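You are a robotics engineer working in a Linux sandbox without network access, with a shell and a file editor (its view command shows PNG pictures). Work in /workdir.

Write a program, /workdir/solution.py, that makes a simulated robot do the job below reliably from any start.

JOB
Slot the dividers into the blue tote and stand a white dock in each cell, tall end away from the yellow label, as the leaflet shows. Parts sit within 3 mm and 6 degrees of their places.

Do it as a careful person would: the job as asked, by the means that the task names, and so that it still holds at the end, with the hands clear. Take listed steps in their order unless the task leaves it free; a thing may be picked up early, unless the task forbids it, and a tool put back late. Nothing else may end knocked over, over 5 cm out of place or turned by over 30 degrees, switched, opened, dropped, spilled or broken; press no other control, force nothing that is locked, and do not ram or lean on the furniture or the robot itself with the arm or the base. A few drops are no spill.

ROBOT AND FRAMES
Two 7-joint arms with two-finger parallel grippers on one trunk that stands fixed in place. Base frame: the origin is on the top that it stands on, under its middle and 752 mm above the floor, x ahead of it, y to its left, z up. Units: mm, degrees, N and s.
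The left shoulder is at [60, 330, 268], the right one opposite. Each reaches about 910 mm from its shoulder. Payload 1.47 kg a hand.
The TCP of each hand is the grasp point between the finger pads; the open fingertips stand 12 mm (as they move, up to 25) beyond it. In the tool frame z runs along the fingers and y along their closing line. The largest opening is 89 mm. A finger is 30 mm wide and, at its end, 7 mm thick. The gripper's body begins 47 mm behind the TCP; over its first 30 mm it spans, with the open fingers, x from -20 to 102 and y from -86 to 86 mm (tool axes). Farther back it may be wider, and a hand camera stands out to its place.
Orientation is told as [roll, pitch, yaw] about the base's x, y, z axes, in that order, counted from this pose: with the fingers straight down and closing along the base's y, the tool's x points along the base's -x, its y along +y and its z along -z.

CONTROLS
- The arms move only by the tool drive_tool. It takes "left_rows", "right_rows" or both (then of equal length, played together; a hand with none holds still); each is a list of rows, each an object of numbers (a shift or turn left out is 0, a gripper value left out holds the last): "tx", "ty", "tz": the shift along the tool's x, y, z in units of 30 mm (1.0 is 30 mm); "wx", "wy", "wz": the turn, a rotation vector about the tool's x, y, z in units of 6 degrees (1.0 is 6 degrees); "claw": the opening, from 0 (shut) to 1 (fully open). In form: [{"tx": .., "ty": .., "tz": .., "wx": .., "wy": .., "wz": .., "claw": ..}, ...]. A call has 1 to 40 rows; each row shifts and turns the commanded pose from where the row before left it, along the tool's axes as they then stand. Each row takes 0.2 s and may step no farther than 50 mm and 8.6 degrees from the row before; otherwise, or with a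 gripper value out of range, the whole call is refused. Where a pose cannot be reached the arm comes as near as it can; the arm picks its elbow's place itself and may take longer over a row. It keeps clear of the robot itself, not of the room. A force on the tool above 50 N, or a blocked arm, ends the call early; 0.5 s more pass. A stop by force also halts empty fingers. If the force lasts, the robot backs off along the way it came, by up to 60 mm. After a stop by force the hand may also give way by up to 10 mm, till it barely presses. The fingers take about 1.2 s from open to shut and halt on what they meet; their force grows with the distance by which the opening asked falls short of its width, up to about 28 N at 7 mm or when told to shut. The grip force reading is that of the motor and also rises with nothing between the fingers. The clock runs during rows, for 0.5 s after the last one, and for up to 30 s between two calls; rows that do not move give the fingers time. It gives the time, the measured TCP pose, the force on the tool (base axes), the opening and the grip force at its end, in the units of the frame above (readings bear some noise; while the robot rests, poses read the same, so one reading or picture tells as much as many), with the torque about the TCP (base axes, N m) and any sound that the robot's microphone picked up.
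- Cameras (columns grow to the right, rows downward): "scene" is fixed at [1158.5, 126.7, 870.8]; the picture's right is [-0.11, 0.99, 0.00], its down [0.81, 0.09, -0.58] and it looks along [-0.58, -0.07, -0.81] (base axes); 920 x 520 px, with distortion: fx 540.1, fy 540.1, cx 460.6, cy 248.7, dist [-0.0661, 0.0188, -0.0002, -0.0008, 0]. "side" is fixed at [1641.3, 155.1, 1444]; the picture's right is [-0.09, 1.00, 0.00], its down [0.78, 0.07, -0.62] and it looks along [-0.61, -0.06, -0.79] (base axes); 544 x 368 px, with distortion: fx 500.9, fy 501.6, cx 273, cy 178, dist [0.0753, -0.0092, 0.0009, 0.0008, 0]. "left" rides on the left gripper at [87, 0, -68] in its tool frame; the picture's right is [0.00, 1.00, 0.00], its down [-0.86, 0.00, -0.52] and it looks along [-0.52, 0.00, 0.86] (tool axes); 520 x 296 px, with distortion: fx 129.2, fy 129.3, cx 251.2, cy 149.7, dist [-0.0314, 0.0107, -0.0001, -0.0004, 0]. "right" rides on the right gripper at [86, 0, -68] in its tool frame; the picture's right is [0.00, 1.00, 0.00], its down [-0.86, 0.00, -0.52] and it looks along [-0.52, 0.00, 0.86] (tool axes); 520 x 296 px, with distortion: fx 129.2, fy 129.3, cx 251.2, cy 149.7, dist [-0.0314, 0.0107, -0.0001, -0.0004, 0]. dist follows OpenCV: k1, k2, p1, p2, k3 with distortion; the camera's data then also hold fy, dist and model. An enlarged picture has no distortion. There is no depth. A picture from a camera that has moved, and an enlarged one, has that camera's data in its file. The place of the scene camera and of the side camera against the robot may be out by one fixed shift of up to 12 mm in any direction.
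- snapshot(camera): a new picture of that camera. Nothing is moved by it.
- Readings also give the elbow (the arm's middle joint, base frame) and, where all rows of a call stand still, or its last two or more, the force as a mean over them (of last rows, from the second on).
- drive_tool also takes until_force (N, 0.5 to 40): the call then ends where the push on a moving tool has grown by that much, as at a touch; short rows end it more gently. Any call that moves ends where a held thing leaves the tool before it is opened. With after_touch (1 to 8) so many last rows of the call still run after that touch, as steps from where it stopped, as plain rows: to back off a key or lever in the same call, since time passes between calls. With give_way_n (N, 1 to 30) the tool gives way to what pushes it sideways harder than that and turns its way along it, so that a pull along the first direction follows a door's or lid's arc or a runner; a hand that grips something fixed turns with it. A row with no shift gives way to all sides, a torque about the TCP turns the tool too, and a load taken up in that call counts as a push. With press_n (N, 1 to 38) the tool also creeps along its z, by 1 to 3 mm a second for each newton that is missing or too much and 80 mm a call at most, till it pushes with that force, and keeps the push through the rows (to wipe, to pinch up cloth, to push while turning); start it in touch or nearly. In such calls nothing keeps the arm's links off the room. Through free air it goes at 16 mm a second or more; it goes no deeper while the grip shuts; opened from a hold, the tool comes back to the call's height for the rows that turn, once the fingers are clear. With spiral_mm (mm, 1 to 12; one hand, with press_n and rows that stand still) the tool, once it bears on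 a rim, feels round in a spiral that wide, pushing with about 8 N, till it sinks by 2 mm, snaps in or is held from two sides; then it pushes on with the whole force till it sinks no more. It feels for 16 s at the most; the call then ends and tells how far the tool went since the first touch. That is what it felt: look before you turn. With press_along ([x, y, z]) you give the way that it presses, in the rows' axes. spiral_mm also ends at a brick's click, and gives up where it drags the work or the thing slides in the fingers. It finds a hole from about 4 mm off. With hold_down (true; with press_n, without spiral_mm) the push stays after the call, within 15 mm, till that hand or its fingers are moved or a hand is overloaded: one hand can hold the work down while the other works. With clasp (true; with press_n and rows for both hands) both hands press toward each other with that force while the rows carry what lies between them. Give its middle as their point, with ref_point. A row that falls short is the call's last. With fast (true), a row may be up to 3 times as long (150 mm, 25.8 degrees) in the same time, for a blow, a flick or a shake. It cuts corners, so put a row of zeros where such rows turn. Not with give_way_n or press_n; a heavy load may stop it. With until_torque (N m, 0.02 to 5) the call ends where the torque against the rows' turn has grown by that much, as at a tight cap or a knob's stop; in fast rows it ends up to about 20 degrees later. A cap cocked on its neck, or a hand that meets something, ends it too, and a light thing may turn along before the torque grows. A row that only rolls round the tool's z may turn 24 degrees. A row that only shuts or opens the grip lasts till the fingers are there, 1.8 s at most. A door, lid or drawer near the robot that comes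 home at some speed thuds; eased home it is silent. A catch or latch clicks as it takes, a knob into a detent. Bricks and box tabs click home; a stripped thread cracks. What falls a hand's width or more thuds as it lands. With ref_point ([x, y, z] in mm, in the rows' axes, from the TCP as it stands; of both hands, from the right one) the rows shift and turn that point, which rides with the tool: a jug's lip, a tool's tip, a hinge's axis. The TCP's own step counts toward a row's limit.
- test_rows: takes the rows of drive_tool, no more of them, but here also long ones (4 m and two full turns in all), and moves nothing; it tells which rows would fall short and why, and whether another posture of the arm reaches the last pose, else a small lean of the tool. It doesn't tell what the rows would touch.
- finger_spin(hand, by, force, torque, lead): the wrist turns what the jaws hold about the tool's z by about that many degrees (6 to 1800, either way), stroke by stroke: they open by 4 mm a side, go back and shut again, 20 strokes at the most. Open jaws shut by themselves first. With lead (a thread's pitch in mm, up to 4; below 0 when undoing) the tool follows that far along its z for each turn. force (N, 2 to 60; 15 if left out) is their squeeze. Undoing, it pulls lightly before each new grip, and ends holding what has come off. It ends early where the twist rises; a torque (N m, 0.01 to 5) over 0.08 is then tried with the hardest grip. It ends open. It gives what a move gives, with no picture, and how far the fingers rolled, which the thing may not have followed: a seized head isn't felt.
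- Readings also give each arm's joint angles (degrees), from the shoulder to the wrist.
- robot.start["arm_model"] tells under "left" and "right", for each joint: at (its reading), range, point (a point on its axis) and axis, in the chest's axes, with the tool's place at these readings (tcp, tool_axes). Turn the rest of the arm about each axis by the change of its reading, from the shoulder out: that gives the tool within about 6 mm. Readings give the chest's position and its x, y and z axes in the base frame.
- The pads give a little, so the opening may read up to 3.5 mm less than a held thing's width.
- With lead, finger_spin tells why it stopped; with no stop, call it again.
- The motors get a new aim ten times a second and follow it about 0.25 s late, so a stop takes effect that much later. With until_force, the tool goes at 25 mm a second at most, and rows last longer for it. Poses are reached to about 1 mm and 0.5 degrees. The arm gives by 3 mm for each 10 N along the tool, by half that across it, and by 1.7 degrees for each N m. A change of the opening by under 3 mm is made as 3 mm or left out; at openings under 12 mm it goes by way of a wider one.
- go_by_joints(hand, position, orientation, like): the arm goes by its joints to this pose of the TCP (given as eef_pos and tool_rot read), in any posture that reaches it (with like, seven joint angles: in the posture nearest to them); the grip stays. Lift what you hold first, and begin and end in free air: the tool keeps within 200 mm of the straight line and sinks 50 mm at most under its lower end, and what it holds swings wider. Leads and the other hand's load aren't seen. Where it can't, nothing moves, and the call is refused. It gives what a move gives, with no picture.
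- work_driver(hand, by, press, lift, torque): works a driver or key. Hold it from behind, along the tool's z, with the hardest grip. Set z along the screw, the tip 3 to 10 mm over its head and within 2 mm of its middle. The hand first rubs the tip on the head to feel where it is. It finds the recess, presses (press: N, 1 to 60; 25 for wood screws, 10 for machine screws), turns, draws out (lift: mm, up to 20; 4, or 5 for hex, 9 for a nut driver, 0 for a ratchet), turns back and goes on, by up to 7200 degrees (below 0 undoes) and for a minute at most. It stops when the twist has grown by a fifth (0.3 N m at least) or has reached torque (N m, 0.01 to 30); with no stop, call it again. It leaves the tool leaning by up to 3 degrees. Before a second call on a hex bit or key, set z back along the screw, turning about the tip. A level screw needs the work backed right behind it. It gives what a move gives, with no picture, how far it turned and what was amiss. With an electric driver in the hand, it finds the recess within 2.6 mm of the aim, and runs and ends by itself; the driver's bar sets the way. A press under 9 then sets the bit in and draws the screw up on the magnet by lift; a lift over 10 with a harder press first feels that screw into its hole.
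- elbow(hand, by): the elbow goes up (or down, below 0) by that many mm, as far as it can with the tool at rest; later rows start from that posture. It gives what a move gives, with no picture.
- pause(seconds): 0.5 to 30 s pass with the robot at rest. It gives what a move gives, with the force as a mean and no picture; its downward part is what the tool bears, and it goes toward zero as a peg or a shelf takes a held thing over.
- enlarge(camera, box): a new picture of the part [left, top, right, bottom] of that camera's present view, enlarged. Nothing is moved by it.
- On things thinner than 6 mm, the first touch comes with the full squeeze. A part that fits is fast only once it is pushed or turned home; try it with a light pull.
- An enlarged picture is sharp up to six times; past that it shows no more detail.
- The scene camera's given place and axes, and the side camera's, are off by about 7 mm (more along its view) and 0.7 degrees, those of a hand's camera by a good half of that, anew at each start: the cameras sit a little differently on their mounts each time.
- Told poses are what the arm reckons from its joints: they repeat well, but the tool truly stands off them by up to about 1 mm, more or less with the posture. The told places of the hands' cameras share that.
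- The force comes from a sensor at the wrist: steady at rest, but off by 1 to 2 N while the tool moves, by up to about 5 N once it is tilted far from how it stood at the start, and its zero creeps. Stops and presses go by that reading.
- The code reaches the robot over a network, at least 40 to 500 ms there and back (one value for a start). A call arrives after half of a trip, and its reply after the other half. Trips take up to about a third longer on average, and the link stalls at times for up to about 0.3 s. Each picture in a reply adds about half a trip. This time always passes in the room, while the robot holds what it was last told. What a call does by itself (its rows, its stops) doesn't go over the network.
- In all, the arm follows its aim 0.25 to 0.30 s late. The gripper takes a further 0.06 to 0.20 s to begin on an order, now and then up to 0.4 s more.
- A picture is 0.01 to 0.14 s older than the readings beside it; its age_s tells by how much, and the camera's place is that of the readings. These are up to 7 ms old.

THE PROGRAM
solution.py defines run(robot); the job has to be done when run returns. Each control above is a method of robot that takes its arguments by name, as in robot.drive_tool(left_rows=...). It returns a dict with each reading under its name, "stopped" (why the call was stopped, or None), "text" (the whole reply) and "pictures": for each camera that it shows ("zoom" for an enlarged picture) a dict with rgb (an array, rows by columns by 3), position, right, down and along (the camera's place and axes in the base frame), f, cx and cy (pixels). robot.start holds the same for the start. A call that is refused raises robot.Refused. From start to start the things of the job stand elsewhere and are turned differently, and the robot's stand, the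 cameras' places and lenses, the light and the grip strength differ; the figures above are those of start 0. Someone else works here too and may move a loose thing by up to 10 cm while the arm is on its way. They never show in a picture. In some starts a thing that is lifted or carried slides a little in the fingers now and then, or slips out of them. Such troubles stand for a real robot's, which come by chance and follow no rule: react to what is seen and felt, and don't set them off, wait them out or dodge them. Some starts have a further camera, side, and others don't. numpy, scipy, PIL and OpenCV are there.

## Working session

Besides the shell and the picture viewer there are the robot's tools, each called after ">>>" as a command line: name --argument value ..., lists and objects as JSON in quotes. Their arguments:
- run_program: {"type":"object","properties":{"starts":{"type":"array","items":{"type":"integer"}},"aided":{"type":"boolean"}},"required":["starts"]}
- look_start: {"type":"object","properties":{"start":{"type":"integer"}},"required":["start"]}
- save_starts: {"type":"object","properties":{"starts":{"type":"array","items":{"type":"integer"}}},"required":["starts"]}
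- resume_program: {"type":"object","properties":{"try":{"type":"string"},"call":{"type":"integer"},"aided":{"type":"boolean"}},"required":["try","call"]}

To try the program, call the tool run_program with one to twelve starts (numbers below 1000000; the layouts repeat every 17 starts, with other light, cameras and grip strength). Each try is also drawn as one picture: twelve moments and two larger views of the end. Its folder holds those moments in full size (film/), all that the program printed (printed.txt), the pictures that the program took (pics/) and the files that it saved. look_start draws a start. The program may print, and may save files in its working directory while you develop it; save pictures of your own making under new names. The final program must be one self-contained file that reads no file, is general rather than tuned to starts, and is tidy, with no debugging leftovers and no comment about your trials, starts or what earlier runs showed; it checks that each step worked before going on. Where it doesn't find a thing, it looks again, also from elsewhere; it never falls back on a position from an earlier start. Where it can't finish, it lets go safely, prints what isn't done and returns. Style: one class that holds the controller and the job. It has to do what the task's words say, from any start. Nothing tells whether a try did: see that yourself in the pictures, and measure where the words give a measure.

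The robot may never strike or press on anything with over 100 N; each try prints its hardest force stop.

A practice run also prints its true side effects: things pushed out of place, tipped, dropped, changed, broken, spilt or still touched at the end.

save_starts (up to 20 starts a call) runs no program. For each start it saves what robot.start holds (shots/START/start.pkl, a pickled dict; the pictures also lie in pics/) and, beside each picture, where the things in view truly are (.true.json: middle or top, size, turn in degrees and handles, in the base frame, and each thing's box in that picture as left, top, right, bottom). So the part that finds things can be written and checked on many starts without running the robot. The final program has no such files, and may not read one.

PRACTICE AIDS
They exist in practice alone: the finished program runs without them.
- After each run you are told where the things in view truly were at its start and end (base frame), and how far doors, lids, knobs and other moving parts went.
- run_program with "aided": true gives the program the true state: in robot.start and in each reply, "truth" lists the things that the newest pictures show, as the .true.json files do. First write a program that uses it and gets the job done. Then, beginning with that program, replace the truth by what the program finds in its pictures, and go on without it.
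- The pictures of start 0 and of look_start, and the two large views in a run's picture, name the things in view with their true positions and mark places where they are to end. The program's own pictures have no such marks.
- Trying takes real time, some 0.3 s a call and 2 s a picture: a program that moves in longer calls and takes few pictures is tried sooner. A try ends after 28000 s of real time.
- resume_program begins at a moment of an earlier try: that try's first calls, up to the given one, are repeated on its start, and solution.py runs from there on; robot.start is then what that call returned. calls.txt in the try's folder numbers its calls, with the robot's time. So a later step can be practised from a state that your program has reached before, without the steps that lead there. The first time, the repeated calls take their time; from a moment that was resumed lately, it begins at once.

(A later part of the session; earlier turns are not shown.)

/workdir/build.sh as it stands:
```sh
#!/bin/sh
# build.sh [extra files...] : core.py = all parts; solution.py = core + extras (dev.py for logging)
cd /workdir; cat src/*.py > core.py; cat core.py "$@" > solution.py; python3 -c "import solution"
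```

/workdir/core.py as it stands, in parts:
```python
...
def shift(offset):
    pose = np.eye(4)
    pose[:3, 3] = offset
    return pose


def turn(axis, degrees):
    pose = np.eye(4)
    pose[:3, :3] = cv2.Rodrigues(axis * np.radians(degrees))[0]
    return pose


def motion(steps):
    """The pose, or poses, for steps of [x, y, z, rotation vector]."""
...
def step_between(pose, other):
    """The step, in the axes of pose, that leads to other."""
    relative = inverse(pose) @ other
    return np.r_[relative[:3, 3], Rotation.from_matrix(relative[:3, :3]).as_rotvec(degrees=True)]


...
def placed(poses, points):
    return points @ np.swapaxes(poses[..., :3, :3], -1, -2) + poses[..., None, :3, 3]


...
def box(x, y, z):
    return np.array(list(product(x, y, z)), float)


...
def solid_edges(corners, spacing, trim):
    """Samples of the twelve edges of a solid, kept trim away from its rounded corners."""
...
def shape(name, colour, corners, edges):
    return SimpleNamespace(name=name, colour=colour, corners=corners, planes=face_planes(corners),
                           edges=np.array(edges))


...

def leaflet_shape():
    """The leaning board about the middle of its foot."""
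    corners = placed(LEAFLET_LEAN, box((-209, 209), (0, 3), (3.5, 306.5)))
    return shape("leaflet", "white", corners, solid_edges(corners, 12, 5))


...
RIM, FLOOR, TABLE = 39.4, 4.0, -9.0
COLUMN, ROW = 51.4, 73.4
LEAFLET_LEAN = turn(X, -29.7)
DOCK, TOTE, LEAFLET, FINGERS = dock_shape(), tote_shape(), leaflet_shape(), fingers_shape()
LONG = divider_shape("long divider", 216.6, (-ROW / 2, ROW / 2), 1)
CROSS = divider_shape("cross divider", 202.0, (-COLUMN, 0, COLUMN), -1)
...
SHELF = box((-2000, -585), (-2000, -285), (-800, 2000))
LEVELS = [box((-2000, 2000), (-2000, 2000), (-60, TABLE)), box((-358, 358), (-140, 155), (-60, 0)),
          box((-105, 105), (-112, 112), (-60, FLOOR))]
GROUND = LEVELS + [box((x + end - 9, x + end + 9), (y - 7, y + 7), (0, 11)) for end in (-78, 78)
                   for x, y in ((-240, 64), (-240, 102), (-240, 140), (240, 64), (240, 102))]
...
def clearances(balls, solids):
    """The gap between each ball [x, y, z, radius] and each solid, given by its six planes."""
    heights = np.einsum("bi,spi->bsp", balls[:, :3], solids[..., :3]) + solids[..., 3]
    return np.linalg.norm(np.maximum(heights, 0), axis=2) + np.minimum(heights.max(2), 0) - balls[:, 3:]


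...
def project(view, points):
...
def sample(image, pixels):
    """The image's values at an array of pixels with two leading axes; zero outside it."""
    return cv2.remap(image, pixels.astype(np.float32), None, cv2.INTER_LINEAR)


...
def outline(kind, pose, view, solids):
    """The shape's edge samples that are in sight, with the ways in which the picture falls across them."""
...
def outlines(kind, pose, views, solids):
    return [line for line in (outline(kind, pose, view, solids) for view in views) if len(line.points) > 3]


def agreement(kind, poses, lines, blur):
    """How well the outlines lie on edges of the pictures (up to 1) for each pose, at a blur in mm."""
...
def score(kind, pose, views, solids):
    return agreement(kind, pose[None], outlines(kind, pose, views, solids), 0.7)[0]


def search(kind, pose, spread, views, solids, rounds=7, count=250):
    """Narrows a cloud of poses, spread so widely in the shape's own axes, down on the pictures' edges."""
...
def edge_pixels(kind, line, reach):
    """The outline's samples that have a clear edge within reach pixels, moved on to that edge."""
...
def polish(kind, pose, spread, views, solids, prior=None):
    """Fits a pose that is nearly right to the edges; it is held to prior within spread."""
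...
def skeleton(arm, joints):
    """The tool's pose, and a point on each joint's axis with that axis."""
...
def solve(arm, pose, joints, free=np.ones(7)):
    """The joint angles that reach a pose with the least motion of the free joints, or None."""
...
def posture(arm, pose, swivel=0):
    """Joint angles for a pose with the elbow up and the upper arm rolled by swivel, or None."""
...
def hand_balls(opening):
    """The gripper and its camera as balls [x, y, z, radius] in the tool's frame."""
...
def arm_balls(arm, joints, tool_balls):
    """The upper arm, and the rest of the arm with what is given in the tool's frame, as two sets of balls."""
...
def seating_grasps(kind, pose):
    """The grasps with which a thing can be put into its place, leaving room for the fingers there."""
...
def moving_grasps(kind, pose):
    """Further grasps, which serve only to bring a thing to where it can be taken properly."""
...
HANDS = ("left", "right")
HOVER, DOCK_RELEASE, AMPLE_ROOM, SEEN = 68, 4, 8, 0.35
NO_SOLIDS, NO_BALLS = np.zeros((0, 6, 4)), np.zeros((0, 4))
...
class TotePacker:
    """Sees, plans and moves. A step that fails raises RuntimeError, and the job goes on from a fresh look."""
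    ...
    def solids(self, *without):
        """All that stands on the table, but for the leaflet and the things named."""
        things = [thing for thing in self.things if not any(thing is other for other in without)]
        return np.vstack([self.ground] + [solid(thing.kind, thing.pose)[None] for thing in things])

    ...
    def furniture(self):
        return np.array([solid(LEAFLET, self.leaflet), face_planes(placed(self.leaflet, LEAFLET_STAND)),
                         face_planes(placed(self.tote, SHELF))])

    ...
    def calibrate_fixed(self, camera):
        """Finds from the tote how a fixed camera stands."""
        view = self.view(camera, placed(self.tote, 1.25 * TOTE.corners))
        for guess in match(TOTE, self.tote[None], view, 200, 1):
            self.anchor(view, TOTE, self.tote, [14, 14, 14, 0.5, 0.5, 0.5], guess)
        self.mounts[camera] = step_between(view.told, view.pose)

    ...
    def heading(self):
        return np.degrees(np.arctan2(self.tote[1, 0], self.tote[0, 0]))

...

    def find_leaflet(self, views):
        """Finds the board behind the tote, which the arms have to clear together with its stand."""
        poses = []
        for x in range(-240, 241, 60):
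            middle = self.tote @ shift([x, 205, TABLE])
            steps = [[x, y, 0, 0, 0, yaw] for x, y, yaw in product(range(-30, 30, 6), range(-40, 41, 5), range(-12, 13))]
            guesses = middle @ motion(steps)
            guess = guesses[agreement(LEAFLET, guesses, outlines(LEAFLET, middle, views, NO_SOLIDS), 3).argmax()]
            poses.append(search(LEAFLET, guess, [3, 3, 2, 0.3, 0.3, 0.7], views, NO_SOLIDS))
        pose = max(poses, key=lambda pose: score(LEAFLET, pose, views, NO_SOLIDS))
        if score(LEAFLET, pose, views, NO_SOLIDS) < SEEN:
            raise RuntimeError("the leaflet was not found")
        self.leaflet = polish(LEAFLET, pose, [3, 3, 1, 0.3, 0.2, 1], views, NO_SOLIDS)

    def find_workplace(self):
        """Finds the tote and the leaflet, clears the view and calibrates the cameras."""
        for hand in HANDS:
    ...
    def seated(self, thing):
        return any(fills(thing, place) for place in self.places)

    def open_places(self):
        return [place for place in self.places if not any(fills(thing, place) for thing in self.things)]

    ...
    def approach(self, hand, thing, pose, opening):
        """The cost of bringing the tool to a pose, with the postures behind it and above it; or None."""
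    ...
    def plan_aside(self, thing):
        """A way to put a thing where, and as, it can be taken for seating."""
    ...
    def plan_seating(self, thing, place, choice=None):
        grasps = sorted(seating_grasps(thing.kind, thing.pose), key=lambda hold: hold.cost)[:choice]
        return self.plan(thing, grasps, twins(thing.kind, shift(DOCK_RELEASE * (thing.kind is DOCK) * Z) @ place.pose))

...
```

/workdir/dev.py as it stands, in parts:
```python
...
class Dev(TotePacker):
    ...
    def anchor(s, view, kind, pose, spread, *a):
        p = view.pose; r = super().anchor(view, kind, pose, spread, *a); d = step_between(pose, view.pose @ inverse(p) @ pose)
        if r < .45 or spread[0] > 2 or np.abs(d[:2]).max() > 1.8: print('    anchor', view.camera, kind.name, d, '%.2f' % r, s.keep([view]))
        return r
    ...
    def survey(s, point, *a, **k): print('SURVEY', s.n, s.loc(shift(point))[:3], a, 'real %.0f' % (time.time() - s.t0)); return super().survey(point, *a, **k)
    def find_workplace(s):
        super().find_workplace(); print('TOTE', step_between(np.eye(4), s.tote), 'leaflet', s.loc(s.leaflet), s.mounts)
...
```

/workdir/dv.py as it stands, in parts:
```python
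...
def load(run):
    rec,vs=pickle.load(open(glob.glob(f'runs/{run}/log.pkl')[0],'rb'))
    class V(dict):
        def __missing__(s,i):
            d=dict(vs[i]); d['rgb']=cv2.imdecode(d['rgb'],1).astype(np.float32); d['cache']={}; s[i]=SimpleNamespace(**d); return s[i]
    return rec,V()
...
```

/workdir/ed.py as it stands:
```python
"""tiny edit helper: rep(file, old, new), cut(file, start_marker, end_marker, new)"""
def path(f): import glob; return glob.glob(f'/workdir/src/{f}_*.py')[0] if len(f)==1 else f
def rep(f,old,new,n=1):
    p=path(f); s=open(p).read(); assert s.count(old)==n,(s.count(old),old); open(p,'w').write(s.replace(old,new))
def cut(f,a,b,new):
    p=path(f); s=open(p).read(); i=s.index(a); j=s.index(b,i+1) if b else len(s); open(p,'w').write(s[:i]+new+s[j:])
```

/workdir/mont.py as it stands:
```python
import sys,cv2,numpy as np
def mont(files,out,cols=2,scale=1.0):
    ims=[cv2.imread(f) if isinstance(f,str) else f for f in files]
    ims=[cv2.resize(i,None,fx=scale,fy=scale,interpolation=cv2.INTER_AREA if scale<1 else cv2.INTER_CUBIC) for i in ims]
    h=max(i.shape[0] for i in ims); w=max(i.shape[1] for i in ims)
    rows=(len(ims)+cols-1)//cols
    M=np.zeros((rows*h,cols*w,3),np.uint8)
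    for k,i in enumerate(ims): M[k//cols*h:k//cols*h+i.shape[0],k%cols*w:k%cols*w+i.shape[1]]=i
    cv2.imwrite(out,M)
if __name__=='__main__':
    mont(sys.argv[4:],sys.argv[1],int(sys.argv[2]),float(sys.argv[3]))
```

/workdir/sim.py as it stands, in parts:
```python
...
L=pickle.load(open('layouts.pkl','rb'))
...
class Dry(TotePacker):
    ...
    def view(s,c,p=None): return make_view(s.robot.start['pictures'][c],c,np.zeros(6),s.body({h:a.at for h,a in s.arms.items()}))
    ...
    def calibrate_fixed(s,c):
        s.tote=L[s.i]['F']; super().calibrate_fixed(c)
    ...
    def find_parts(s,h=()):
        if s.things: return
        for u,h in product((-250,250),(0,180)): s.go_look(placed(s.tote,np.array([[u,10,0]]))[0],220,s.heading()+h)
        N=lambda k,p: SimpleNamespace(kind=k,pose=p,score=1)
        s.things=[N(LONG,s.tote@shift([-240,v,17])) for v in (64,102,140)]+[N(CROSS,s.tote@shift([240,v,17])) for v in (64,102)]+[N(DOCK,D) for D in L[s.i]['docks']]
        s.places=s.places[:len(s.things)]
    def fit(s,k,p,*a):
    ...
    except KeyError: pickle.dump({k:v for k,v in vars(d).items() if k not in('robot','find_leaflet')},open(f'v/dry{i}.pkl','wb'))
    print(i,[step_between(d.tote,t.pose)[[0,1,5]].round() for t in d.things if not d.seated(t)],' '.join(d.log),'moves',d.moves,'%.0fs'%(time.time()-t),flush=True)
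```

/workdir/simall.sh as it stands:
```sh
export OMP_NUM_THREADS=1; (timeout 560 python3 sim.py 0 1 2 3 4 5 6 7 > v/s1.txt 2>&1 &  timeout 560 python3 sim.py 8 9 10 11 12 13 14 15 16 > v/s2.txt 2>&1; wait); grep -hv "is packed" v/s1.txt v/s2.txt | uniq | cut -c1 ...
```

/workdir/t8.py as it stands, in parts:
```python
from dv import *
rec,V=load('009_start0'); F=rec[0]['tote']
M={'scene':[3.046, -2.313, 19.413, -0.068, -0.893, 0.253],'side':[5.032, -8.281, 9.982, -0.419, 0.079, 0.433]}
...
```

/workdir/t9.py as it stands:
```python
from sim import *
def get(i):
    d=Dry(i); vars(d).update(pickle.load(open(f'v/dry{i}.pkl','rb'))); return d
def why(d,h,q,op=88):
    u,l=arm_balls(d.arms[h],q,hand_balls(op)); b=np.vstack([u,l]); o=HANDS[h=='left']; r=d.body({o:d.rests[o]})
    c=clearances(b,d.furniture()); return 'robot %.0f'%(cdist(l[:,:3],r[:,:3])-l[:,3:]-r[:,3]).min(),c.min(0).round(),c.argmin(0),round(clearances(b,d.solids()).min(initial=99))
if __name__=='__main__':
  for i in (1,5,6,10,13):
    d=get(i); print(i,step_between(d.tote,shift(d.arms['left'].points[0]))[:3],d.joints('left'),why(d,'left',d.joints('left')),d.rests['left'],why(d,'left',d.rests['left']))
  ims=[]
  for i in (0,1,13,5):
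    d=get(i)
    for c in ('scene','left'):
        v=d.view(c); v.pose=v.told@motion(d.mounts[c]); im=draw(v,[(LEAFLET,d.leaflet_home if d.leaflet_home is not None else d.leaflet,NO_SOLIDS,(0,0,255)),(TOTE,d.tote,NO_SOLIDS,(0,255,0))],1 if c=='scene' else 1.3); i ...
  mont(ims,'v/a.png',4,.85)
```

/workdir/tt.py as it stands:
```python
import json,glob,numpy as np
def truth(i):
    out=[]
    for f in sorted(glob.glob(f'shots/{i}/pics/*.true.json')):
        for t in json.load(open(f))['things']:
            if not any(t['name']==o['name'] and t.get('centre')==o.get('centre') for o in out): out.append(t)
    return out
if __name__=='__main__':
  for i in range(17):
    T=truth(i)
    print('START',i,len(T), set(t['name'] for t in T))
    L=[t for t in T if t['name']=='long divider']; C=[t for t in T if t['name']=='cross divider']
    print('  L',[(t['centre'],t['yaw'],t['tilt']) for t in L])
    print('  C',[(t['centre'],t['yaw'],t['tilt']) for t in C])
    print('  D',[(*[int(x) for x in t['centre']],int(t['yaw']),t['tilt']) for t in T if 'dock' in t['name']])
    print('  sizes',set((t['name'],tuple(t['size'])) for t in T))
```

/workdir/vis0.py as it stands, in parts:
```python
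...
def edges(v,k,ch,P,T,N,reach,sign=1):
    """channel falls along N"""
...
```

View /workdir/v/a.png

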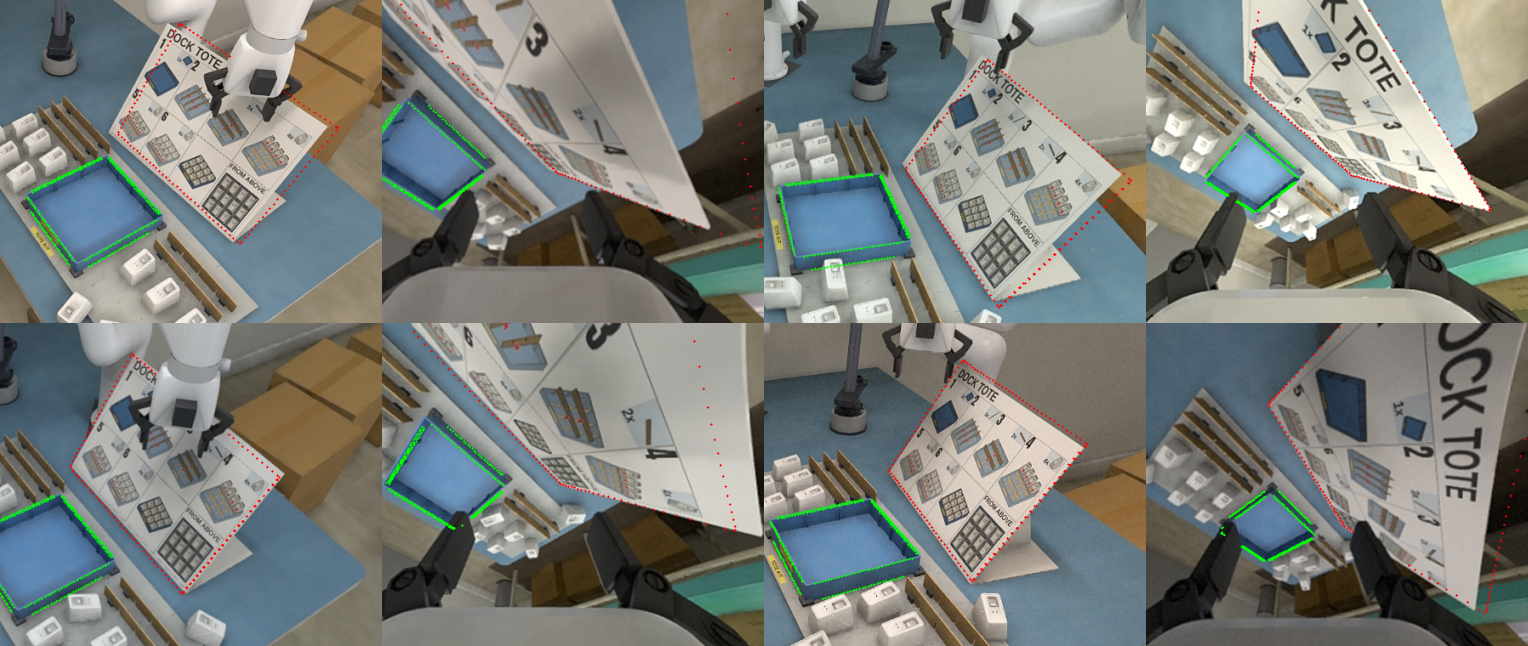

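```bash
cd /workdir && python3 - <<'E'
from ed import *
cut('e','    def find_leaflet','    def find_workplace','''    def find_leaflet(self, views):
        """Finds the board behind the tote in the first view, and measures it in all of them."""
        steps = motion([[x, y, 0, 0, 0, yaw] for x, y, yaw in product(range(-30, 30, 6), range(-40, 41, 5), range(-12, 13))])
        poses = []
        for x in range(-240, 241, 60):
            middle = self.tote @ shift([x, 205, TABLE])
            fits = agreement(LEAFLET, middle @ steps, outlines(LEAFLET, middle, views[:1], NO_SOLIDS), 3)
            poses.append(search(LEAFLET, middle @ steps[fits.argmax()], [3, 3, 2, 0.3, 0.3, 0.7], views[:1], NO_SOLIDS))
        pose = max(poses, key=lambda pose: score(LEAFLET, pose, views[:1], NO_SOLIDS))
        if score(LEAFLET, pose, views[:1], NO_SOLIDS) < SEEN:
            raise RuntimeError("the leaflet was not found")
        pose = self.tote @ motion(step_between(self.tote, pose) * [1, 1, 0, 0, 0, 1]) @ shift(TABLE * Z)
        pose = search(LEAFLET, pose, [3, 3, 0, 0, 0, 0.7], views, NO_SOLIDS)
        self.leaflet = polish(LEAFLET, pose, [3, 3, 0, 0, 0, 1], views, NO_SOLIDS)

''')
E
./build.sh dev.py; cat > t10.py <<'E'
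from t9 import *
for i in map(int,sys.argv[1:]):
    d=get(i); sh=step_between(d.tote,shift(d.arms['left'].points[0]))[:3]
    for t in [t for t in d.things if not d.seated(t)]:
      print(i,sh,step_between(d.tote,t.pose),round(np.linalg.norm(t.pose[:2,3]-d.arms['left'].points[0][:2])))
      for off in (0,130,190):
        d.leaflet=d.leaflet_home@shift(off*X); out=[]
        way=placed(d.leaflet,LEAFLET.edges[:,0]); 
        for g in moving_grasps(DOCK,t.pose):
          for h in HANDS:
            p=t.pose@g.start
            for sw in (0,-30,30):
                q=posture(d.arms[h],p,sw) if p[2,2]<-.2 else None
                if q is not None:
                    ok=[solve(d.arms[h],s,q) is not None for s in (p@shift(-HOVER*Z),shift(HOVER*Z)@p)]
                    b=np.vstack(arm_balls(d.arms[h],q,hand_balls(g.opening)))
                    out.append((round(clearances(b,d.furniture()).min()),round(clearances(b,d.solids(t)).min()),h[0],g.width,round(np.degrees(np.arccos(-p[2,2]*.9999))),sw,int(q[6]),ok))
        out=sorted((o for o in out if o[1]>-3),reverse=True)
        print('  ',off,round(clearances(np.c_[way,np.full(len(way),4)],d.solids()[3:]).min()),round(clearances(d.trunk,d.furniture()).min()),len(out),out[:3])
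E
python3 t10.py 0 3 4 7 8 11 12
```

```text
0 [-261.8  453.3  261.1] [ 352.6 -113.    24.     0.     0.   -26.3] 836
   0 60 72 44 [(-12, 32, 'l', 61, 45, 0, 63, [True, True]), (-12, 28, 'l', 61, 45, 0, 62, [True, True]), (-12, 26, 'l', 61, 60, 0, 121, [True, True])]
   130 101 162 44 [(86, 32, 'l', 61, 45, 30, 14, [True, True]), (86, 24, 'l', 61, 45, 30, -165, [True, True]), (84, 28, 'l', 61, 45, 30, 15, [True, True])]
   190 105 162 44 [(114, 32, 'l', 61, 45, 30, 14, [True, True]), (114, 24, 'l', 61, 45, 30, -165, [True, True]), (108, 28, 'l', 61, 45, 30, 15, [True, True])]
3 [-440.   525.2  268.1] [352.  -8.  23.   0.   0.  60.] 955
   0 43 151 73 [(208, 37, 'r', 61, 30, 30, -62, [True, False]), (204, 25, 'r', 61, 60, 0, -112, [True, True]), (204, 22, 'r', 61, 60, 0, -112, [True, True])]
   130 79 151 73 [(196, 25, 'r', 61, 60, 0, -112, [True, True]), (193, 25, 'r', 61, 60, 30, -105, [True, True]), (192, 31, 'r', 61, 45, 30, -81, [True, True])]
   190 79 151 73 [(196, 25, 'r', 61, 60, 0, -112, [True, True]), (193, 25, 'r', 61, 60, 30, -105, [True, True]), (192, 31, 'r', 61, 45, 30, -81, [True, True])]
4 [-236.4  458.8  261.9] [ 343.6 -128.5   24.    -0.    -0.  -138.7] 825
   0 74 117 36 [(20, 24, 'l', 37, 60, 30, -115, [True, True]), (19, 29, 'l', 37, 45, 30, -57, [True, True]), (19, 27, 'l', 37, 45, 30, 122, [True, True])]
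   130 64 223 36 [(119, 24, 'l', 37, 60, 30, -115, [True, True]), (118, 29, 'l', 37, 45, 30, -57, [True, True]), (118, 27, 'l', 37, 45, 30, 122, [True, True])]
   190 64 259 36 [(141, 24, 'l', 37, 60, 30, -115, [True, True]), (140, 29, 'l', 37, 45, 30, -57, [True, True]), (140, 27, 'l', 37, 45, 30, 122, [True, True])]
7 [-274.6  438.1  268. ] [321.3 -91.2  25.    0.    0.    4.2] 797
   0 38 98 90 [(1, 30, 'l', 37, 45, 0, -93, [True, True]), (1, 17, 'l', 37, 45, 0, 86, [True, True]), (-1, 33, 'l', 61, 45, 0, 93, [True, True])]
   130 78 208 90 [(111, 27, 'l', 61, 60, 30, 110, [True, True]), (106, 24, 'l', 61, 60, 30, 109, [True, True]), (104, 33, 'l', 61, 45, 30, 80, [True, True])]
   190 80 239 90 [(134, 27, 'l', 61, 60, 30, 110, [True, True]), (129, 24, 'l', 61, 60, 30, 109, [True, True]), (125, 33, 'l', 61, 45, 30, 80, [True, True])]
8 [-249.1  515.3  265. ] [ 323.7 -120.7   24.     0.     0.   -50. ] 856
   0 11 139 24 [(14, 32, 'l', 61, 45, 0, -11, [True, True]), (14, 24, 'l', 61, 45, 0, 169, [True, True]), (8, 28, 'l', 61, 45, 0, -10, [True, True])]
   130 11 242 24 [(59, 32, 'l', 61, 45, 30, -41, [True, True]), (59, 26, 'l', 61, 60, 30, -97, [True, True]), (59, 24, 'l', 61, 45, 30, 138, [True, True])]
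   190 11 295 24 [(85, 26, 'l', 61, 60, 30, -97, [True, True]), (83, 32, 'l', 61, 45, 30, -41, [True, True]), (83, 24, 'l', 61, 45, 30, 138, [True, True])]
8 [-249.1  515.3  265. ] [124.  248.   23.    0.    0.  128.6] 459
   0 11 139 287 [(-6, 40, 'l', 61, 45, 30, 157, [True, True]), (-6, 40, 'l', 61, 45, 0, 170, [True, True]), (-6, 26, 'l', 37, 45, 30, 135, [True, True])]
   130 11 242 287 [(-6, 40, 'l', 61, 45, 30, 157, [True, True]), (-6, 40, 'l', 61, 45, 0, 170, [True, True]), (-6, 26, 'l', 37, 45, 30, 135, [True, True])]
   190 11 295 287 [(-6, 40, 'l', 61, 45, 30, 157, [True, True]), (-6, 40, 'l', 61, 45, 0, 170, [True, True]), (-6, 26, 'l', 37, 45, 30, 135, [True, True])]
11 [-261.7  482.9  264.1] [321.3 -92.1  24.    0.    0.    4. ] 819
   0 70 147 60 [(33, 25, 'l', 61, 60, 30, 102, [True, True]), (31, 23, 'l', 61, 60, 30, 101, [True, True]), (29, 18, 'l', 61, 60, 30, 100, [True, True])]
   130 74 253 60 [(96, 25, 'l', 61, 60, 30, 102, [True, True]), (90, 23, 'l', 61, 60, 30, 101, [True, True]), (79, 32, 'l', 61, 45, 30, 77, [True, True])]
   190 74 260 60 [(131, 25, 'l', 61, 60, 30, 102, [True, True]), (125, 23, 'l', 61, 60, 30, 101, [True, True]), (114, 18, 'l', 61, 60, 30, 100, [True, True])]
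12 [-276.6  428.4  261.1] [320.9 -92.4  24.    0.    0.    4.5] 793
   0 33 138 90 [(32, 26, 'l', 61, 60, 30, 111, [True, True]), (30, 23, 'l', 61, 60, 30, 110, [True, True]), (28, 18, 'l', 61, 60, 30, 109, [True, True])]
   130 69 185 90 [(125, 26, 'l', 61, 60, 30, 111, [True, True]), (120, 23, 'l', 61, 60, 30, 110, [True, True]), (117, 32, 'l', 61, 45, 30, 80, [True, True])]
   190 71 185 90 [(159, 26, 'l', 61, 60, 30, 111, [True, True]), (154, 23, 'l', 61, 60, 30, 110, [True, True]), (149, 32, 'l', 61, 45, 30, 80, [True, True])]
```

```bash
cd /workdir && cat > t10.py <<'E'
from t9 import *
d=get(7); t=[t for t in d.things if not d.seated(t)][0]; pl=d.open_places()[0]; print(step_between(d.tote,pl.pose),len(d.free_spots))
for g in sorted(seating_grasps(DOCK,t.pose),key=lambda g:g.cost)[:8]:
    p=shift(4*Z)@pl.pose@g.held
    for sw in (0,30):
        q=posture(d.arms['left'],p,sw); print(g.cost,sw,q,why(d,'left',q,42) if q is not None else '')
E
python3 t10.py | head -8
```

```text
[ 77.1 -73.4  27.5   0.    0.    0. ] 11
-2.0 0 [  5.3  38.3   0.   90.2  -0.   51.5 145.1] ('robot 286', array([ 36., 145., 613.]), array([ 8,  8, 35]), 2)
-2.0 30 [ 28.7  42.6 -30.   89.4  24.5  54.7 130.7] ('robot 262', array([ 33., 154., 544.]), array([ 8,  8, 32]), 2)
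-2.0 0 [  5.3  38.3   0.   90.2  -0.   51.5 -34.9] ('robot 286', array([ 36., 145., 613.]), array([ 8,  8, 35]), 2)
-2.0 30 [ 28.7  42.6 -30.   89.4  24.5  54.7 -49.3] ('robot 262', array([ 33., 154., 544.]), array([ 8,  8, 32]), 2)
-1.0 0 [  5.3  38.3   0.   90.2  -0.   51.5 145.1] ('robot 286', array([ 36., 145., 613.]), array([ 8,  8, 35]), 2)
-1.0 30 [ 28.7  42.6 -30.   89.4  24.5  54.7 130.7] ('robot 262', array([ 33., 154., 544.]), array([ 8,  8, 32]), 2)
-1.0 0 [  5.3  38.3   0.   90.2  -0.   51.5 -34.9] ('robot 286', array([ 36., 145., 613.]), array([ 8,  8, 35]), 2)
```

```bash
cd /workdir && cat > t10.py <<'E'
from t9 import *
d=get(7); t=[t for t in d.things if not d.seated(t)][0]; pl=d.open_places()[0]
g=sorted(seating_grasps(DOCK,t.pose),key=lambda g:g.cost)[0]
p=shift(4*Z)@pl.pose@g.held; q=posture(d.arms['left'],p,0)
for s in (p,p@shift(-20*Z),p@shift(-68*Z)):
    qq=solve(d.arms['left'],s,q); print(why(d,'left',qq,42), step_between(s,skeleton(d.arms['left'],qq)[0]))
print(d.approach('left',t,p,42))
print([step_between(d.tote,shift(s))[:3].round() for s in d.free_spots])
o=t.pose
for s in d.free_spots[-5:]:
    t.pose=shift(s)@turn(Z,d.heading()); print(d.plan_seating(t,pl,2) is not None,end=' ')
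t.pose=o; d.leaflet=d.leaflet_home@shift(130*X)
print(d.plan_aside(t) is not None)
print([step_between(d.tote,x.pose).round() for x in d.things if x.kind.name=='dock'][:3], t.kind is DOCK)
E
python3 t10.py
```

```text
('robot 286', array([ 36., 145., 613.]), array([ 8,  8, 35]), 2) [ 0. -0.  0. -0. -0. -0.]
('robot 289', array([ 38., 148., 613.]), array([ 8,  8, 35]), 18) [ 0. -0.  0. -0. -0.  0.]
('robot 293', array([ 44., 153., 613.]), array([ 8,  8, 36]), 64) [ 0. -0.  0. -0. -0.  0.]
namespace(cost=np.float64(2.791403116402281), behind=array([  5.3,  33. ,  -0. ,  87. ,  -0. ,  59.9, 145.1]), above=array([  5.3,  33. ,  -0. ,  87. ,  -0. ,  59.9, 145.1]))
[array([-244.,   -4.,   23.]), array([-320.,   -4.,   23.]), array([-167.,   -4.,   23.]), array([-319.,  -92.,   23.]), array([-246.,  -92.,   23.]), array([-154., -116.,   25.]), array([168.,  -3.,  23.]), array([243.,  -4.,  23.]), array([167., -92.,  23.]), array([320.,  -2.,  23.]), array([243., -92.,  23.])]
False False False False False False
[array([-26.,  -0.,  27.,   0.,  -0.,   0.]), array([-77.,  -0.,  27.,   0.,  -0.,   0.]), array([77., 73., 27.,  0., -0.,  0.])] False
```

```bash
cd /workdir && python3 - <<'E'
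from ed import *
rep('t9.py',"'rb'))); return d","'rb')))\n    for x in d.things+d.places: x.kind=K[x.kind.name]\n    return d")
E
cat >> t10.py <<'E'
d.leaflet=d.leaflet_home
way=np.vstack(np.linspace(placed(d.leaflet,LEAFLET.edges[:,0]),placed(d.leaflet@shift(130*X),LEAFLET.edges[:,0]),8))
print(clearances(np.c_[way,np.full(len(way),4)],d.solids()[3:]).min())
E
python3 t10.py | tail -3
```

```text
True True True False False True
[array([-26.,  -0.,  27.,   0.,  -0.,   0.]), array([-77.,  -0.,  27.,   0.,  -0.,   0.]), array([77., 73., 27.,  0., -0.,  0.])] True
37.72108892837746
```

```bash
cd /workdir && sed -i 's/for t in d.things if not d.seated(t)\],/for t in d.things if not d.seated(t)][:2],/' sim.py && sh simall.sh
```

```text
Setback: the leaflet is out of reach.
0 [array([ 259., -128.,  142.]), array([ 353., -113.,  -26.])] [ 25. 216.  -9.   7.] [ 20. 226.  -9.   7.] lL0 lL0 lL0 cL2 cL5 dL3 dL1 dL1 dL3 dL3 dL1 dL4 dL13 dL*45:11 dL5 dR*45:1 dL5 LEAF130 moves 58 14s
1 [] [ -9. 248. -30.   3.] [ 26. 240.  -9.   6.] lL0 lL0 lL0 cL3 cL6 dL3 dL1 dL1 dL3 dL3 dL1 dL3 dL6 dL13 dL9 dL13 dL*45:14 dL6 moves 55 9s
2 [] [-13. 205.   1.   0.] [-15. 205.  -9.   1.] lL0 lL0 lL1 cL4 cL7 dL3 dL1 dL1 dL3 dL3 dL1 dL5 dL13 dL10 LEAF130 dL1 dL1 dL4 LEAF-130 moves 61 18s
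3 [] [  2. 205.  -8.   1.] [  4. 202.  -9.   3.] lR0 lR0 lR0 cR0 cR0 dL10 dL1 dL1 dL3 dL3 dL1 dR1 dR3 dR3 dR1 dR2 dR*15:0 dR3 moves 69 9s
4 [] [ 67. 221.  -9.  -6.] [ 67. 224.  -9.  -5.] lL0 lL0 lL0 cL0 cL0 dL3 dL1 dL1 dL3 dL3 dL1 dL1 dL7 dL4 dL4 dL8 dL*45:6 dL8 moves 55 10s
5 [] [-47. 216.  -3.  -7.] [-50. 218.  -9.  -6.] lL1 lL0 lL0 cL10 cL6 dL3 dL1 dL1 dL3 dL3 dR1 dL5 dL8 dR*45:0 dR3 LEAF130 dL1 dL*45:0 dL1 dL*45:0 dL3 LEAF-130 moves 79 26s
Setback: the left arm has no free way.
6 [] [ 46. 201.  -8.  -1.] moves 2 2s
7 [] [ 27. 197.  -1.   3.] [ 26. 202.  -9.   5.] lL0 lL0 lL0 cL0 cL0 dL3 dL1 dL1 dL3 dL3 dL1 dL1 dL3 dL3 dL13 dL4 LEAF130 dL4 LEAF-130 moves 57 10s
Setback: no dock can be taken.
8 [array([124., 248., 129.])] [ 40. 204. -11.  -9.] [ 39. 203.  -9.  -9.] lL0 lL0 lL0 cL0 cL0 dL3 dL1 dL1 dL3 dL3 dL1 dL1 dL3 dL3 dL*45:0 dL1 dL*45:7 dL1 moves 54 25s
9 [] [-46. 206.  -8.   2.] [-29. 204.  -9.   3.] lR0 lR0 lR0 cL0 cL0 dR3 dL2 dR1 dL3 dL3 dL1 dR1 dR3 dL3 dR1 dL2 dL3 moves 78 7s
10 [] [ 55. 220.  -7.   7.] [ 51. 224.  -9.   9.] lL0 lL0 lL0 cL0 cL2 dL3 dL1 dL1 dL3 dL3 dL1 dL2 dL4 dL11 dL11 dL*30:9 dL2 dL*45:11 dL4 moves 54 15s
11 [] [ 64. 207. -15.  -4.] [ 68. 203.  -9.  -4.] lL0 lL0 lL0 cL0 cL0 dL3 dL1 dL1 dL3 dL3 dL1 dL1 dL3 dL3 dL3 dL2 dL*45:2 dL3 moves 55 9s
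12 [] [ 63. 197. -14.   3.] [ 67. 189.  -9.   2.] lL0 lL0 lL0 cL0 cL0 dR3 dL1 dL1 dL3 dL3 dL1 dL1 dL3 dL3 dL2 dL5 dL13 moves 56 7s
13 [] [  8. 198. -20.   1.] [  9. 200.  -9.   1.] lL0 lL0 lL0 cL2 cL5 dL3 dL1 dL1 dL3 dL3 dL1 dL4 dL8 dL12 dL7 dL*45:6 dL2 LEAF130 dL3 LEAF-130 moves 60 14s
14 [] [ 16. 214.  -8.   5.] [ 19. 210.  -9.   5.] lL1 lL0 lL0 cL2 cL5 dR3 dL1 dL1 dL3 dL3 dL1 dL3 dL12 dL*45:12 dL3 dL*45:12 dL1 dL*30:6 dL1 LEAF130 dL4 LEAF-130 moves 75 19s
15 [] [ -2. 212. -10.  -3.] [ -0. 211.  -9.  -4.] lL0 lL0 lL0 cL1 cL4 dL3 dL1 dL1 dL3 dL3 dL1 dL5 dL15 dL11 dL7 dL*45:5 dL1 LEAF130 dL4 LEAF-130 moves 61 14s
Setback: the left arm has no free way.
16 [] [-24. 217. -23.   6.] moves 4 2s
```

```bash
cd /workdir && rm -f v/a.png && python3 - <<'E'
from sim import *
from tt import truth
for i in (8,25,42):
    T=truth(i); print([(t['centre'],t['yaw'],t['tilt'],t['foot_top_z']) for t in T if step_between(L[8]['F'],shift(t['centre']))[1]>160],T[0]['foot_top_z'])
a=cv2.imread('shots/25/pics/000_scene.png'); b=cv2.imread('shots/25/pics/000_left.png'); c=cv2.imread('shots/42/pics/000_scene.png')
mont([a[:,300:],c[:,300:],cv2.resize(b,None,fx=1.75,fy=1.75)[:,100:720]],'v/a.png',3,.85)
E
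```

```text
[] [3.0, 37.0]
[] [1.0, 35.0]
[] [2.0, 36.0]
```

View /workdir/v/a.png

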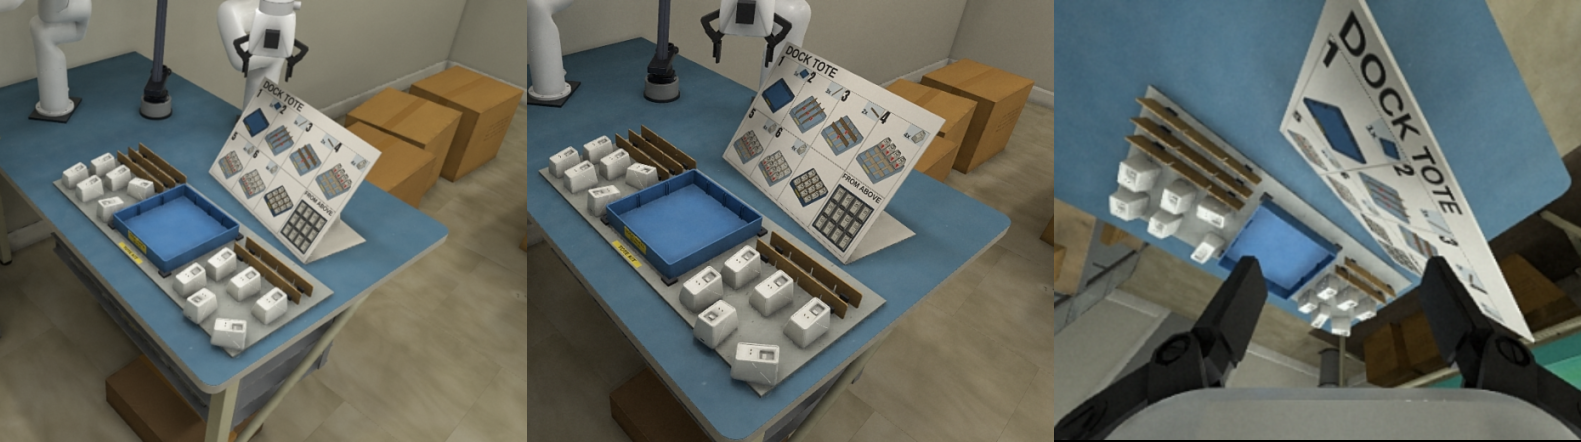

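```bash
cd /workdir && cat > t11.py <<'E'
from dv import *
rec,V=load('009_start0'); F=rec[0]['tote']
c=box((-358,358),(-140,155),(TABLE,0)); E=np.array(solid_edges(c,8,10)); E=E[np.abs(E[:,1,2])<.5]; E[:,[3,5]]*=-1
MAT=shape('mat','blue',c,E)
for i in (6,7,10,11,14,15,18,19,22,23,26,27,35,39):
    v=V[i]
    if v.camera not in HANDS: continue
    l=outline(MAT,F,v,NO_SOLIDS); e=edge_pixels(MAT,l,5); out=[]
    for ax,val in ((0,-358),(0,358),(1,-140),(1,155)):
        m=np.abs(e.points[:,ax]-val)<.1
        if m.sum()<8: out.append('      -     '); continue
        p0=project(v,placed(F,e.points[m])); p1=project(v,placed(F,e.points[m]+np.eye(3)[ax]))
        out.append('%7.1f(z%2.0f)'%(val+np.median(((e.pixels[m]-p0)*e.across[m]).sum(1)/((p1-p0)*e.across[m]).sum(1)),e.points[m,2].mean()))
    print(i,v.camera[0],step_between(F,v.pose)[:3].round(),*out)
E
python3 t11.py
```

```text
6 r [-297.   14.  292.]  -360.7(z 0)       -       -142.6(z 0)   157.0(z 0)
7 r [-203.    8.  292.]  -356.1(z 0)       -       -142.1(z 0)   158.3(z 0)
10 l [207. -13. 296.]       -        359.6(z 0)  -140.4(z 0)   157.7(z 0)
11 l [298.   8. 294.]       -        359.3(z 0)  -140.1(z 0)   157.8(z 0)
14 l [ -48. -109.  294.]       -            -       -141.8(z 0)   157.0(z 0)
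15 l [  48. -112.  295.]       -            -       -141.7(z 0)   157.3(z 0)
18 l [-48. 131. 294.]       -            -       -144.5(z 0)   158.1(z 0)
19 l [ 48. 128. 294.]       -            -       -142.5(z 0)   158.6(z 0)
22 r [-369.  -84.  292.]  -360.3(z-9)       -       -142.0(z 0)   155.1(z 0)
23 r [-283. -112.  292.]  -356.3(z 0)       -       -143.1(z 0)       -     
26 l [-378.  131.  294.]  -359.4(z-9)       -       -141.3(z 0)   157.3(z 0)
27 l [-281.  128.  294.]  -358.8(z 0)       -            -        157.2(z 0)
35 l [  49. -104.  166.]       -            -            -        156.5(z 0)
39 l [ 50. -84. 160.]       -            -       -141.4(z 0)   153.2(z 0)
```

```bash
cd /workdir && python3 - <<'E'
from ed import *
rep('a','def leaflet_shape','''def station_shape():
    """The tote together with the outline of its mat, which is less blue than the table."""
    edges = np.array([sample for sample in solid_edges(MAT, 8, 10) if abs(sample[1][2]) < 0.5])
    edges[:, [3, 5]] *= -1
    return shape("station", "blue", MAT, np.vstack([TOTE.edges, edges]))


def leaflet_shape''')
rep('a','LEAFLET_LEAN = turn','MAT = box((-359, 359), (-141.5, 157.2), (TABLE, 0))\nLEAFLET_LEAN = turn')
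rep('a','LONG = divider_shape','STATION = station_shape()\nLONG = divider_shape')
cut('a','LEVELS = [','GROUND = LEVELS','LEVELS = [box((-2000, 2000), (-2000, 2000), (-60, TABLE)), MAT, box((-105, 105), (-112, 112), (TABLE, FLOOR))]\n')
rep('e','"""Finds from the tote how','"""Finds from the tote and its mat how')
rep('e','''view = self.view(camera, placed(self.tote, 1.25 * TOTE.corners))
        for guess''','''view = self.view(camera, placed(self.tote, MAT))
        for guess''')
rep('e','self.anchor(view, TOTE, self.tote, [14, 14, 14, 0.5, 0.5, 0.5], guess)','self.anchor(view, STATION, self.tote, [14, 14, 14, 0.5, 0.5, 0.5], guess)')
rep('sim.py',"        s.places=s.places[:len","        s.things=[t for t in s.things if step_between(s.tote,t.pose)[1]<240]\n        s.places=s.places[:len")
E
./build.sh dev.py; cat > t11.py <<'E'
from sim import *
import os
from tt import truth
def true_tote(T):
    l=np.mean([t['centre'] for t in T if t['name']=='long divider'],0); c=np.mean([t['centre'] for t in T if t['name']=='cross divider'],0)
    a=np.degrees(np.arctan2(*(c-l)[1::-1])-np.arctan2(-19,480)); return shift((l+c)/2)@turn(Z,a)@shift([0,-92.5,-17])
ids=sorted((int(d) for d in os.listdir('shots')),key=lambda i:(i%17,i))
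for i in ids[int(sys.argv[1])*19:][:19]:
    d=Dry(i); d.tote=F=true_tote(truth(i)); out=[]
    for c in d.fixed_cameras:
        TotePacker.calibrate_fixed(d,c); v=d.view(c); v.pose=v.told@motion(d.mounts[c])
        try: TotePacker.find_leaflet(d,[v]); lf='%s %.2f'%(step_between(F,d.leaflet)[[0,1,5]].round(),score(LEAFLET,d.leaflet,[v],NO_SOLIDS))
        except RuntimeError: lf='none'
        out.append('%.2f %.2f %s |'%(score(STATION,F,[v],NO_SOLIDS),score(TOTE,F,[v],NO_SOLIDS),lf))
    print(i%17,i,*out,d.mounts['scene'])
E
export OMP_NUM_THREADS=1; python3 t11.py 0 > v/s1.txt 2>&1 & python3 t11.py 1 > v/s2.txt 2>&1; wait; cat v/s1.txt v/s2.txt
```

```text
0 0 0.51 0.36 [ 10. 202.   5.] 0.78 | 0.50 0.26 [ 11. 201.   5.] 0.75 | [-0.2 -1.1 18.8 -0.  -0.7  0.1]
0 17 0.54 0.35 [ 11. 202.   5.] 0.81 | 0.46 0.36 [ 10. 201.   5.] 0.80 | [  3.5 -12.9   3.7   0.2  -0.3   0.1]
0 34 0.45 0.37 [ 11. 203.   5.] 0.73 | 0.48 0.30 [ 13. 201.   5.] 0.65 | [ 1.8 -3.3  4.1 -0.1 -0.  -0.6]
0 102 0.52 0.34 [ 11. 202.   5.] 0.80 | 0.50 0.29 [ 10. 201.   5.] 0.79 | [-1.8  0.6  7.7 -0.7 -0.2  0. ]
1 1 0.54 0.41 [ 28. 208.   5.] 0.67 | 0.47 0.27 [ 26. 208.   5.] 0.62 | [-6.7  0.2 12.5 -0.4 -0.8 -0.5]
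1 18 0.45 0.36 [ 27. 208.   5.] 0.78 | 0.44 0.45 [ 32. 223.   3.] 0.76 | [ 4.2 -0.4  4.9 -0.3  0.3  0.5]
1 103 0.53 0.45 [ 26. 208.   5.] 0.79 | 0.51 0.30 [ 27. 206.   5.] 0.78 | [ 1.   5.2  7.5 -0.1  0.   0.1]
2 2 0.53 0.39 [-11. 206.   0.] 0.79 | 0.51 0.28 [-10. 206.   0.] 0.79 | [ 3.5  2.1  9.6 -0.3  0.  -0. ]
2 104 0.58 0.45 [-12. 207.   0.] 0.78 | 0.46 0.48 [-10. 212.  -1.] 0.81 | [-1.1 -2.9 17.8 -0.2 -0.5 -0.1]
3 3 0.50 0.50 [ 12. 195.   1.] 0.67 | 0.45 0.29 [ 14. 194.   1.] 0.68 | [-4.9  5.7 -3.9 -0.2  0.3 -0.1]
3 20 0.58 0.40 [ 13. 193.   1.] 0.77 | 0.52 0.30 [ 13. 193.   2.] 0.76 | [ 1.9  0.5 20.5 -0.5 -0.   0.5]
3 37 0.48 0.40 [ 13. 195.   1.] 0.75 | 0.47 0.28 [ 14. 195.   1.] 0.68 | [ 6.1  7.3 -2.9 -0.4 -0.4 -0. ]
3 105 0.52 0.34 [ 13. 194.   1.] 0.77 | 0.49 0.31 [ 13. 193.   2.] 0.75 | [ 6.1  0.1 -3.7  0.1  0.1  0.3]
4 4 0.49 0.41 [ 59. 204.  -6.] 0.79 | 0.52 0.31 [ 59. 203.  -6.] 0.77 | [-5.4  1.7  9.2 -0.1 -0.3  0.1]
4 106 0.50 0.39 [ 60. 203.  -6.] 0.73 | 0.52 0.31 [ 60. 202.  -6.] 0.79 | [-5.1 11.  11.3  0.3  0.2  0.3]
5 5 0.47 0.41 [-47. 212.  -7.] 0.72 | 0.47 0.37 [-50. 221.  -6.] 0.69 | [-5.9 -0.2  7.3 -0.3  0.2 -0.1]
6 6 0.49 0.42 [ 37. 192.  -1.] 0.81 | 0.52 0.30 [ 39. 190.  -1.] 0.80 | [-3.   0.6  9.9  0.1 -0.3 -0. ]
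7 7 0.51 0.44 [ 39. 193.   3.] 0.79 | 0.54 0.33 [ 39. 192.   3.] 0.75 | [-6.1  8.2  5.2 -0.4  0.7 -0.4]
8 8 0.52 0.33 [ 47. 208.  -9.] 0.80 | 0.45 0.29 [ 50. 207.  -9.] 0.65 | [-11.7 -12.    9.1  -0.2   0.5   0. ]
8 25 0.46 0.35 [ 49. 208.  -9.] 0.66 | 0.49 0.30 [ 49. 209.  -9.] 0.65 | [ 2.6 -0.4 -6.2 -0.6 -0.2 -0.4]
8 42 0.47 0.43 [ 49. 209.  -9.] 0.67 | 0.48 0.37 [ 48. 209.  -9.] 0.64 | [-5.2 10.1 -6.6  0.   0.1  0. ]
8 59 0.49 0.31 [ 50. 210.  -9.] 0.77 | 0.51 0.49 [ 48. 214.  -9.] 0.69 | [-2.5 -6.2 12.6  0.  -0.2  0.4]
8 76 0.49 0.52 [ 48. 210.  -9.] 0.73 | 0.49 0.29 [ 49. 208.  -9.] 0.67 | [ 4.4 11.3 -4.3  0.2  0.6 -0. ]
9 9 0.43 0.28 [-20. 200.   5.] 0.58 | 0.41 0.31 [-19. 201.   4.] 0.76 | [ 2.5  6.8 12.2 -0.1  0.3 -0.3]
9 26 0.44 0.36 [-19. 200.   4.] 0.74 | 0.42 0.31 [-21. 200.   4.] 0.73 | [ -1.5  -5.6 -16.3   0.   -0.2  -0.7]
9 43 0.51 0.35 [-20. 200.   4.] 0.81 | 0.55 0.35 [-21. 201.   4.] 0.79 | [ 4.  -1.8 10.3 -0.8  0.3  0.2]
10 10 0.59 0.44 [ 67. 202.   6.] 0.77 | 0.52 0.31 [ 67. 201.   7.] 0.76 | [-6.5  6.7  2.4 -0.4 -0.1  0.3]
11 11 0.53 0.38 [ 69. 208.  -4.] 0.72 | 0.49 0.40 [ 64. 217.  -3.] 0.73 | [12.7  0.3  2.9 -0.  -0.3 -0.3]
12 12 0.47 0.33 [ 71. 186.   2.] 0.73 | 0.60 0.45 [ 71. 185.   2.] 0.73 | [-4.4  2.3  1.5 -0.1  0.2  0.2]
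13 13 0.54 0.41 [ 12. 202.   0.] 0.77 | 0.51 0.32 [ 11. 203.   0.] 0.75 | [ 3.6 -2.8  1.   0.2  0.3  0.2]
14 14 0.50 0.46 [ 20. 207.   5.] 0.81 | 0.49 0.30 [ 20. 206.   5.] 0.80 | [-1.9  0.6  3.1 -0.2  0.   0.1]
15 15 0.49 0.41 [  5. 192.  -2.] 0.74 | 0.52 0.30 [  5. 191.  -2.] 0.76 | [ 0.4 10.8 -6.7  0.  -0.8 -0.8]
15 100 0.54 0.42 [  5. 191.  -2.] 0.64 | 0.50 0.31 [  4. 190.  -2.] 0.73 | [ 1.5  4.5 21.7 -0.2  0.2  0.9]
16 16 0.54 0.44 [  6. 192.   2.] 0.73 | 0.44 0.29 [  9. 191.   3.] 0.78 | [-0.7  7.2 16.9  0.2 -0.   0.8]
16 33 0.45 0.39 [  7. 193.   3.] 0.77 | 0.48 0.42 [ 10. 200.   1.] 0.82 | [ 1.  -0.4 -3.5  0.2 -0.3  0.1]
16 50 0.48 0.31 [  7. 191.   3.] 0.78 | 0.50 0.31 [  5. 190.   2.] 0.76 | [-6.  -4.1 16.3 -0.2 -0.1 -0. ]
16 101 0.43 0.44 [  7. 192.   2.] 0.83 | 0.47 0.31 [  8. 192.   3.] 0.79 | [ -1.2   3.7 -17.6   0.   -0.1   0. ]
```

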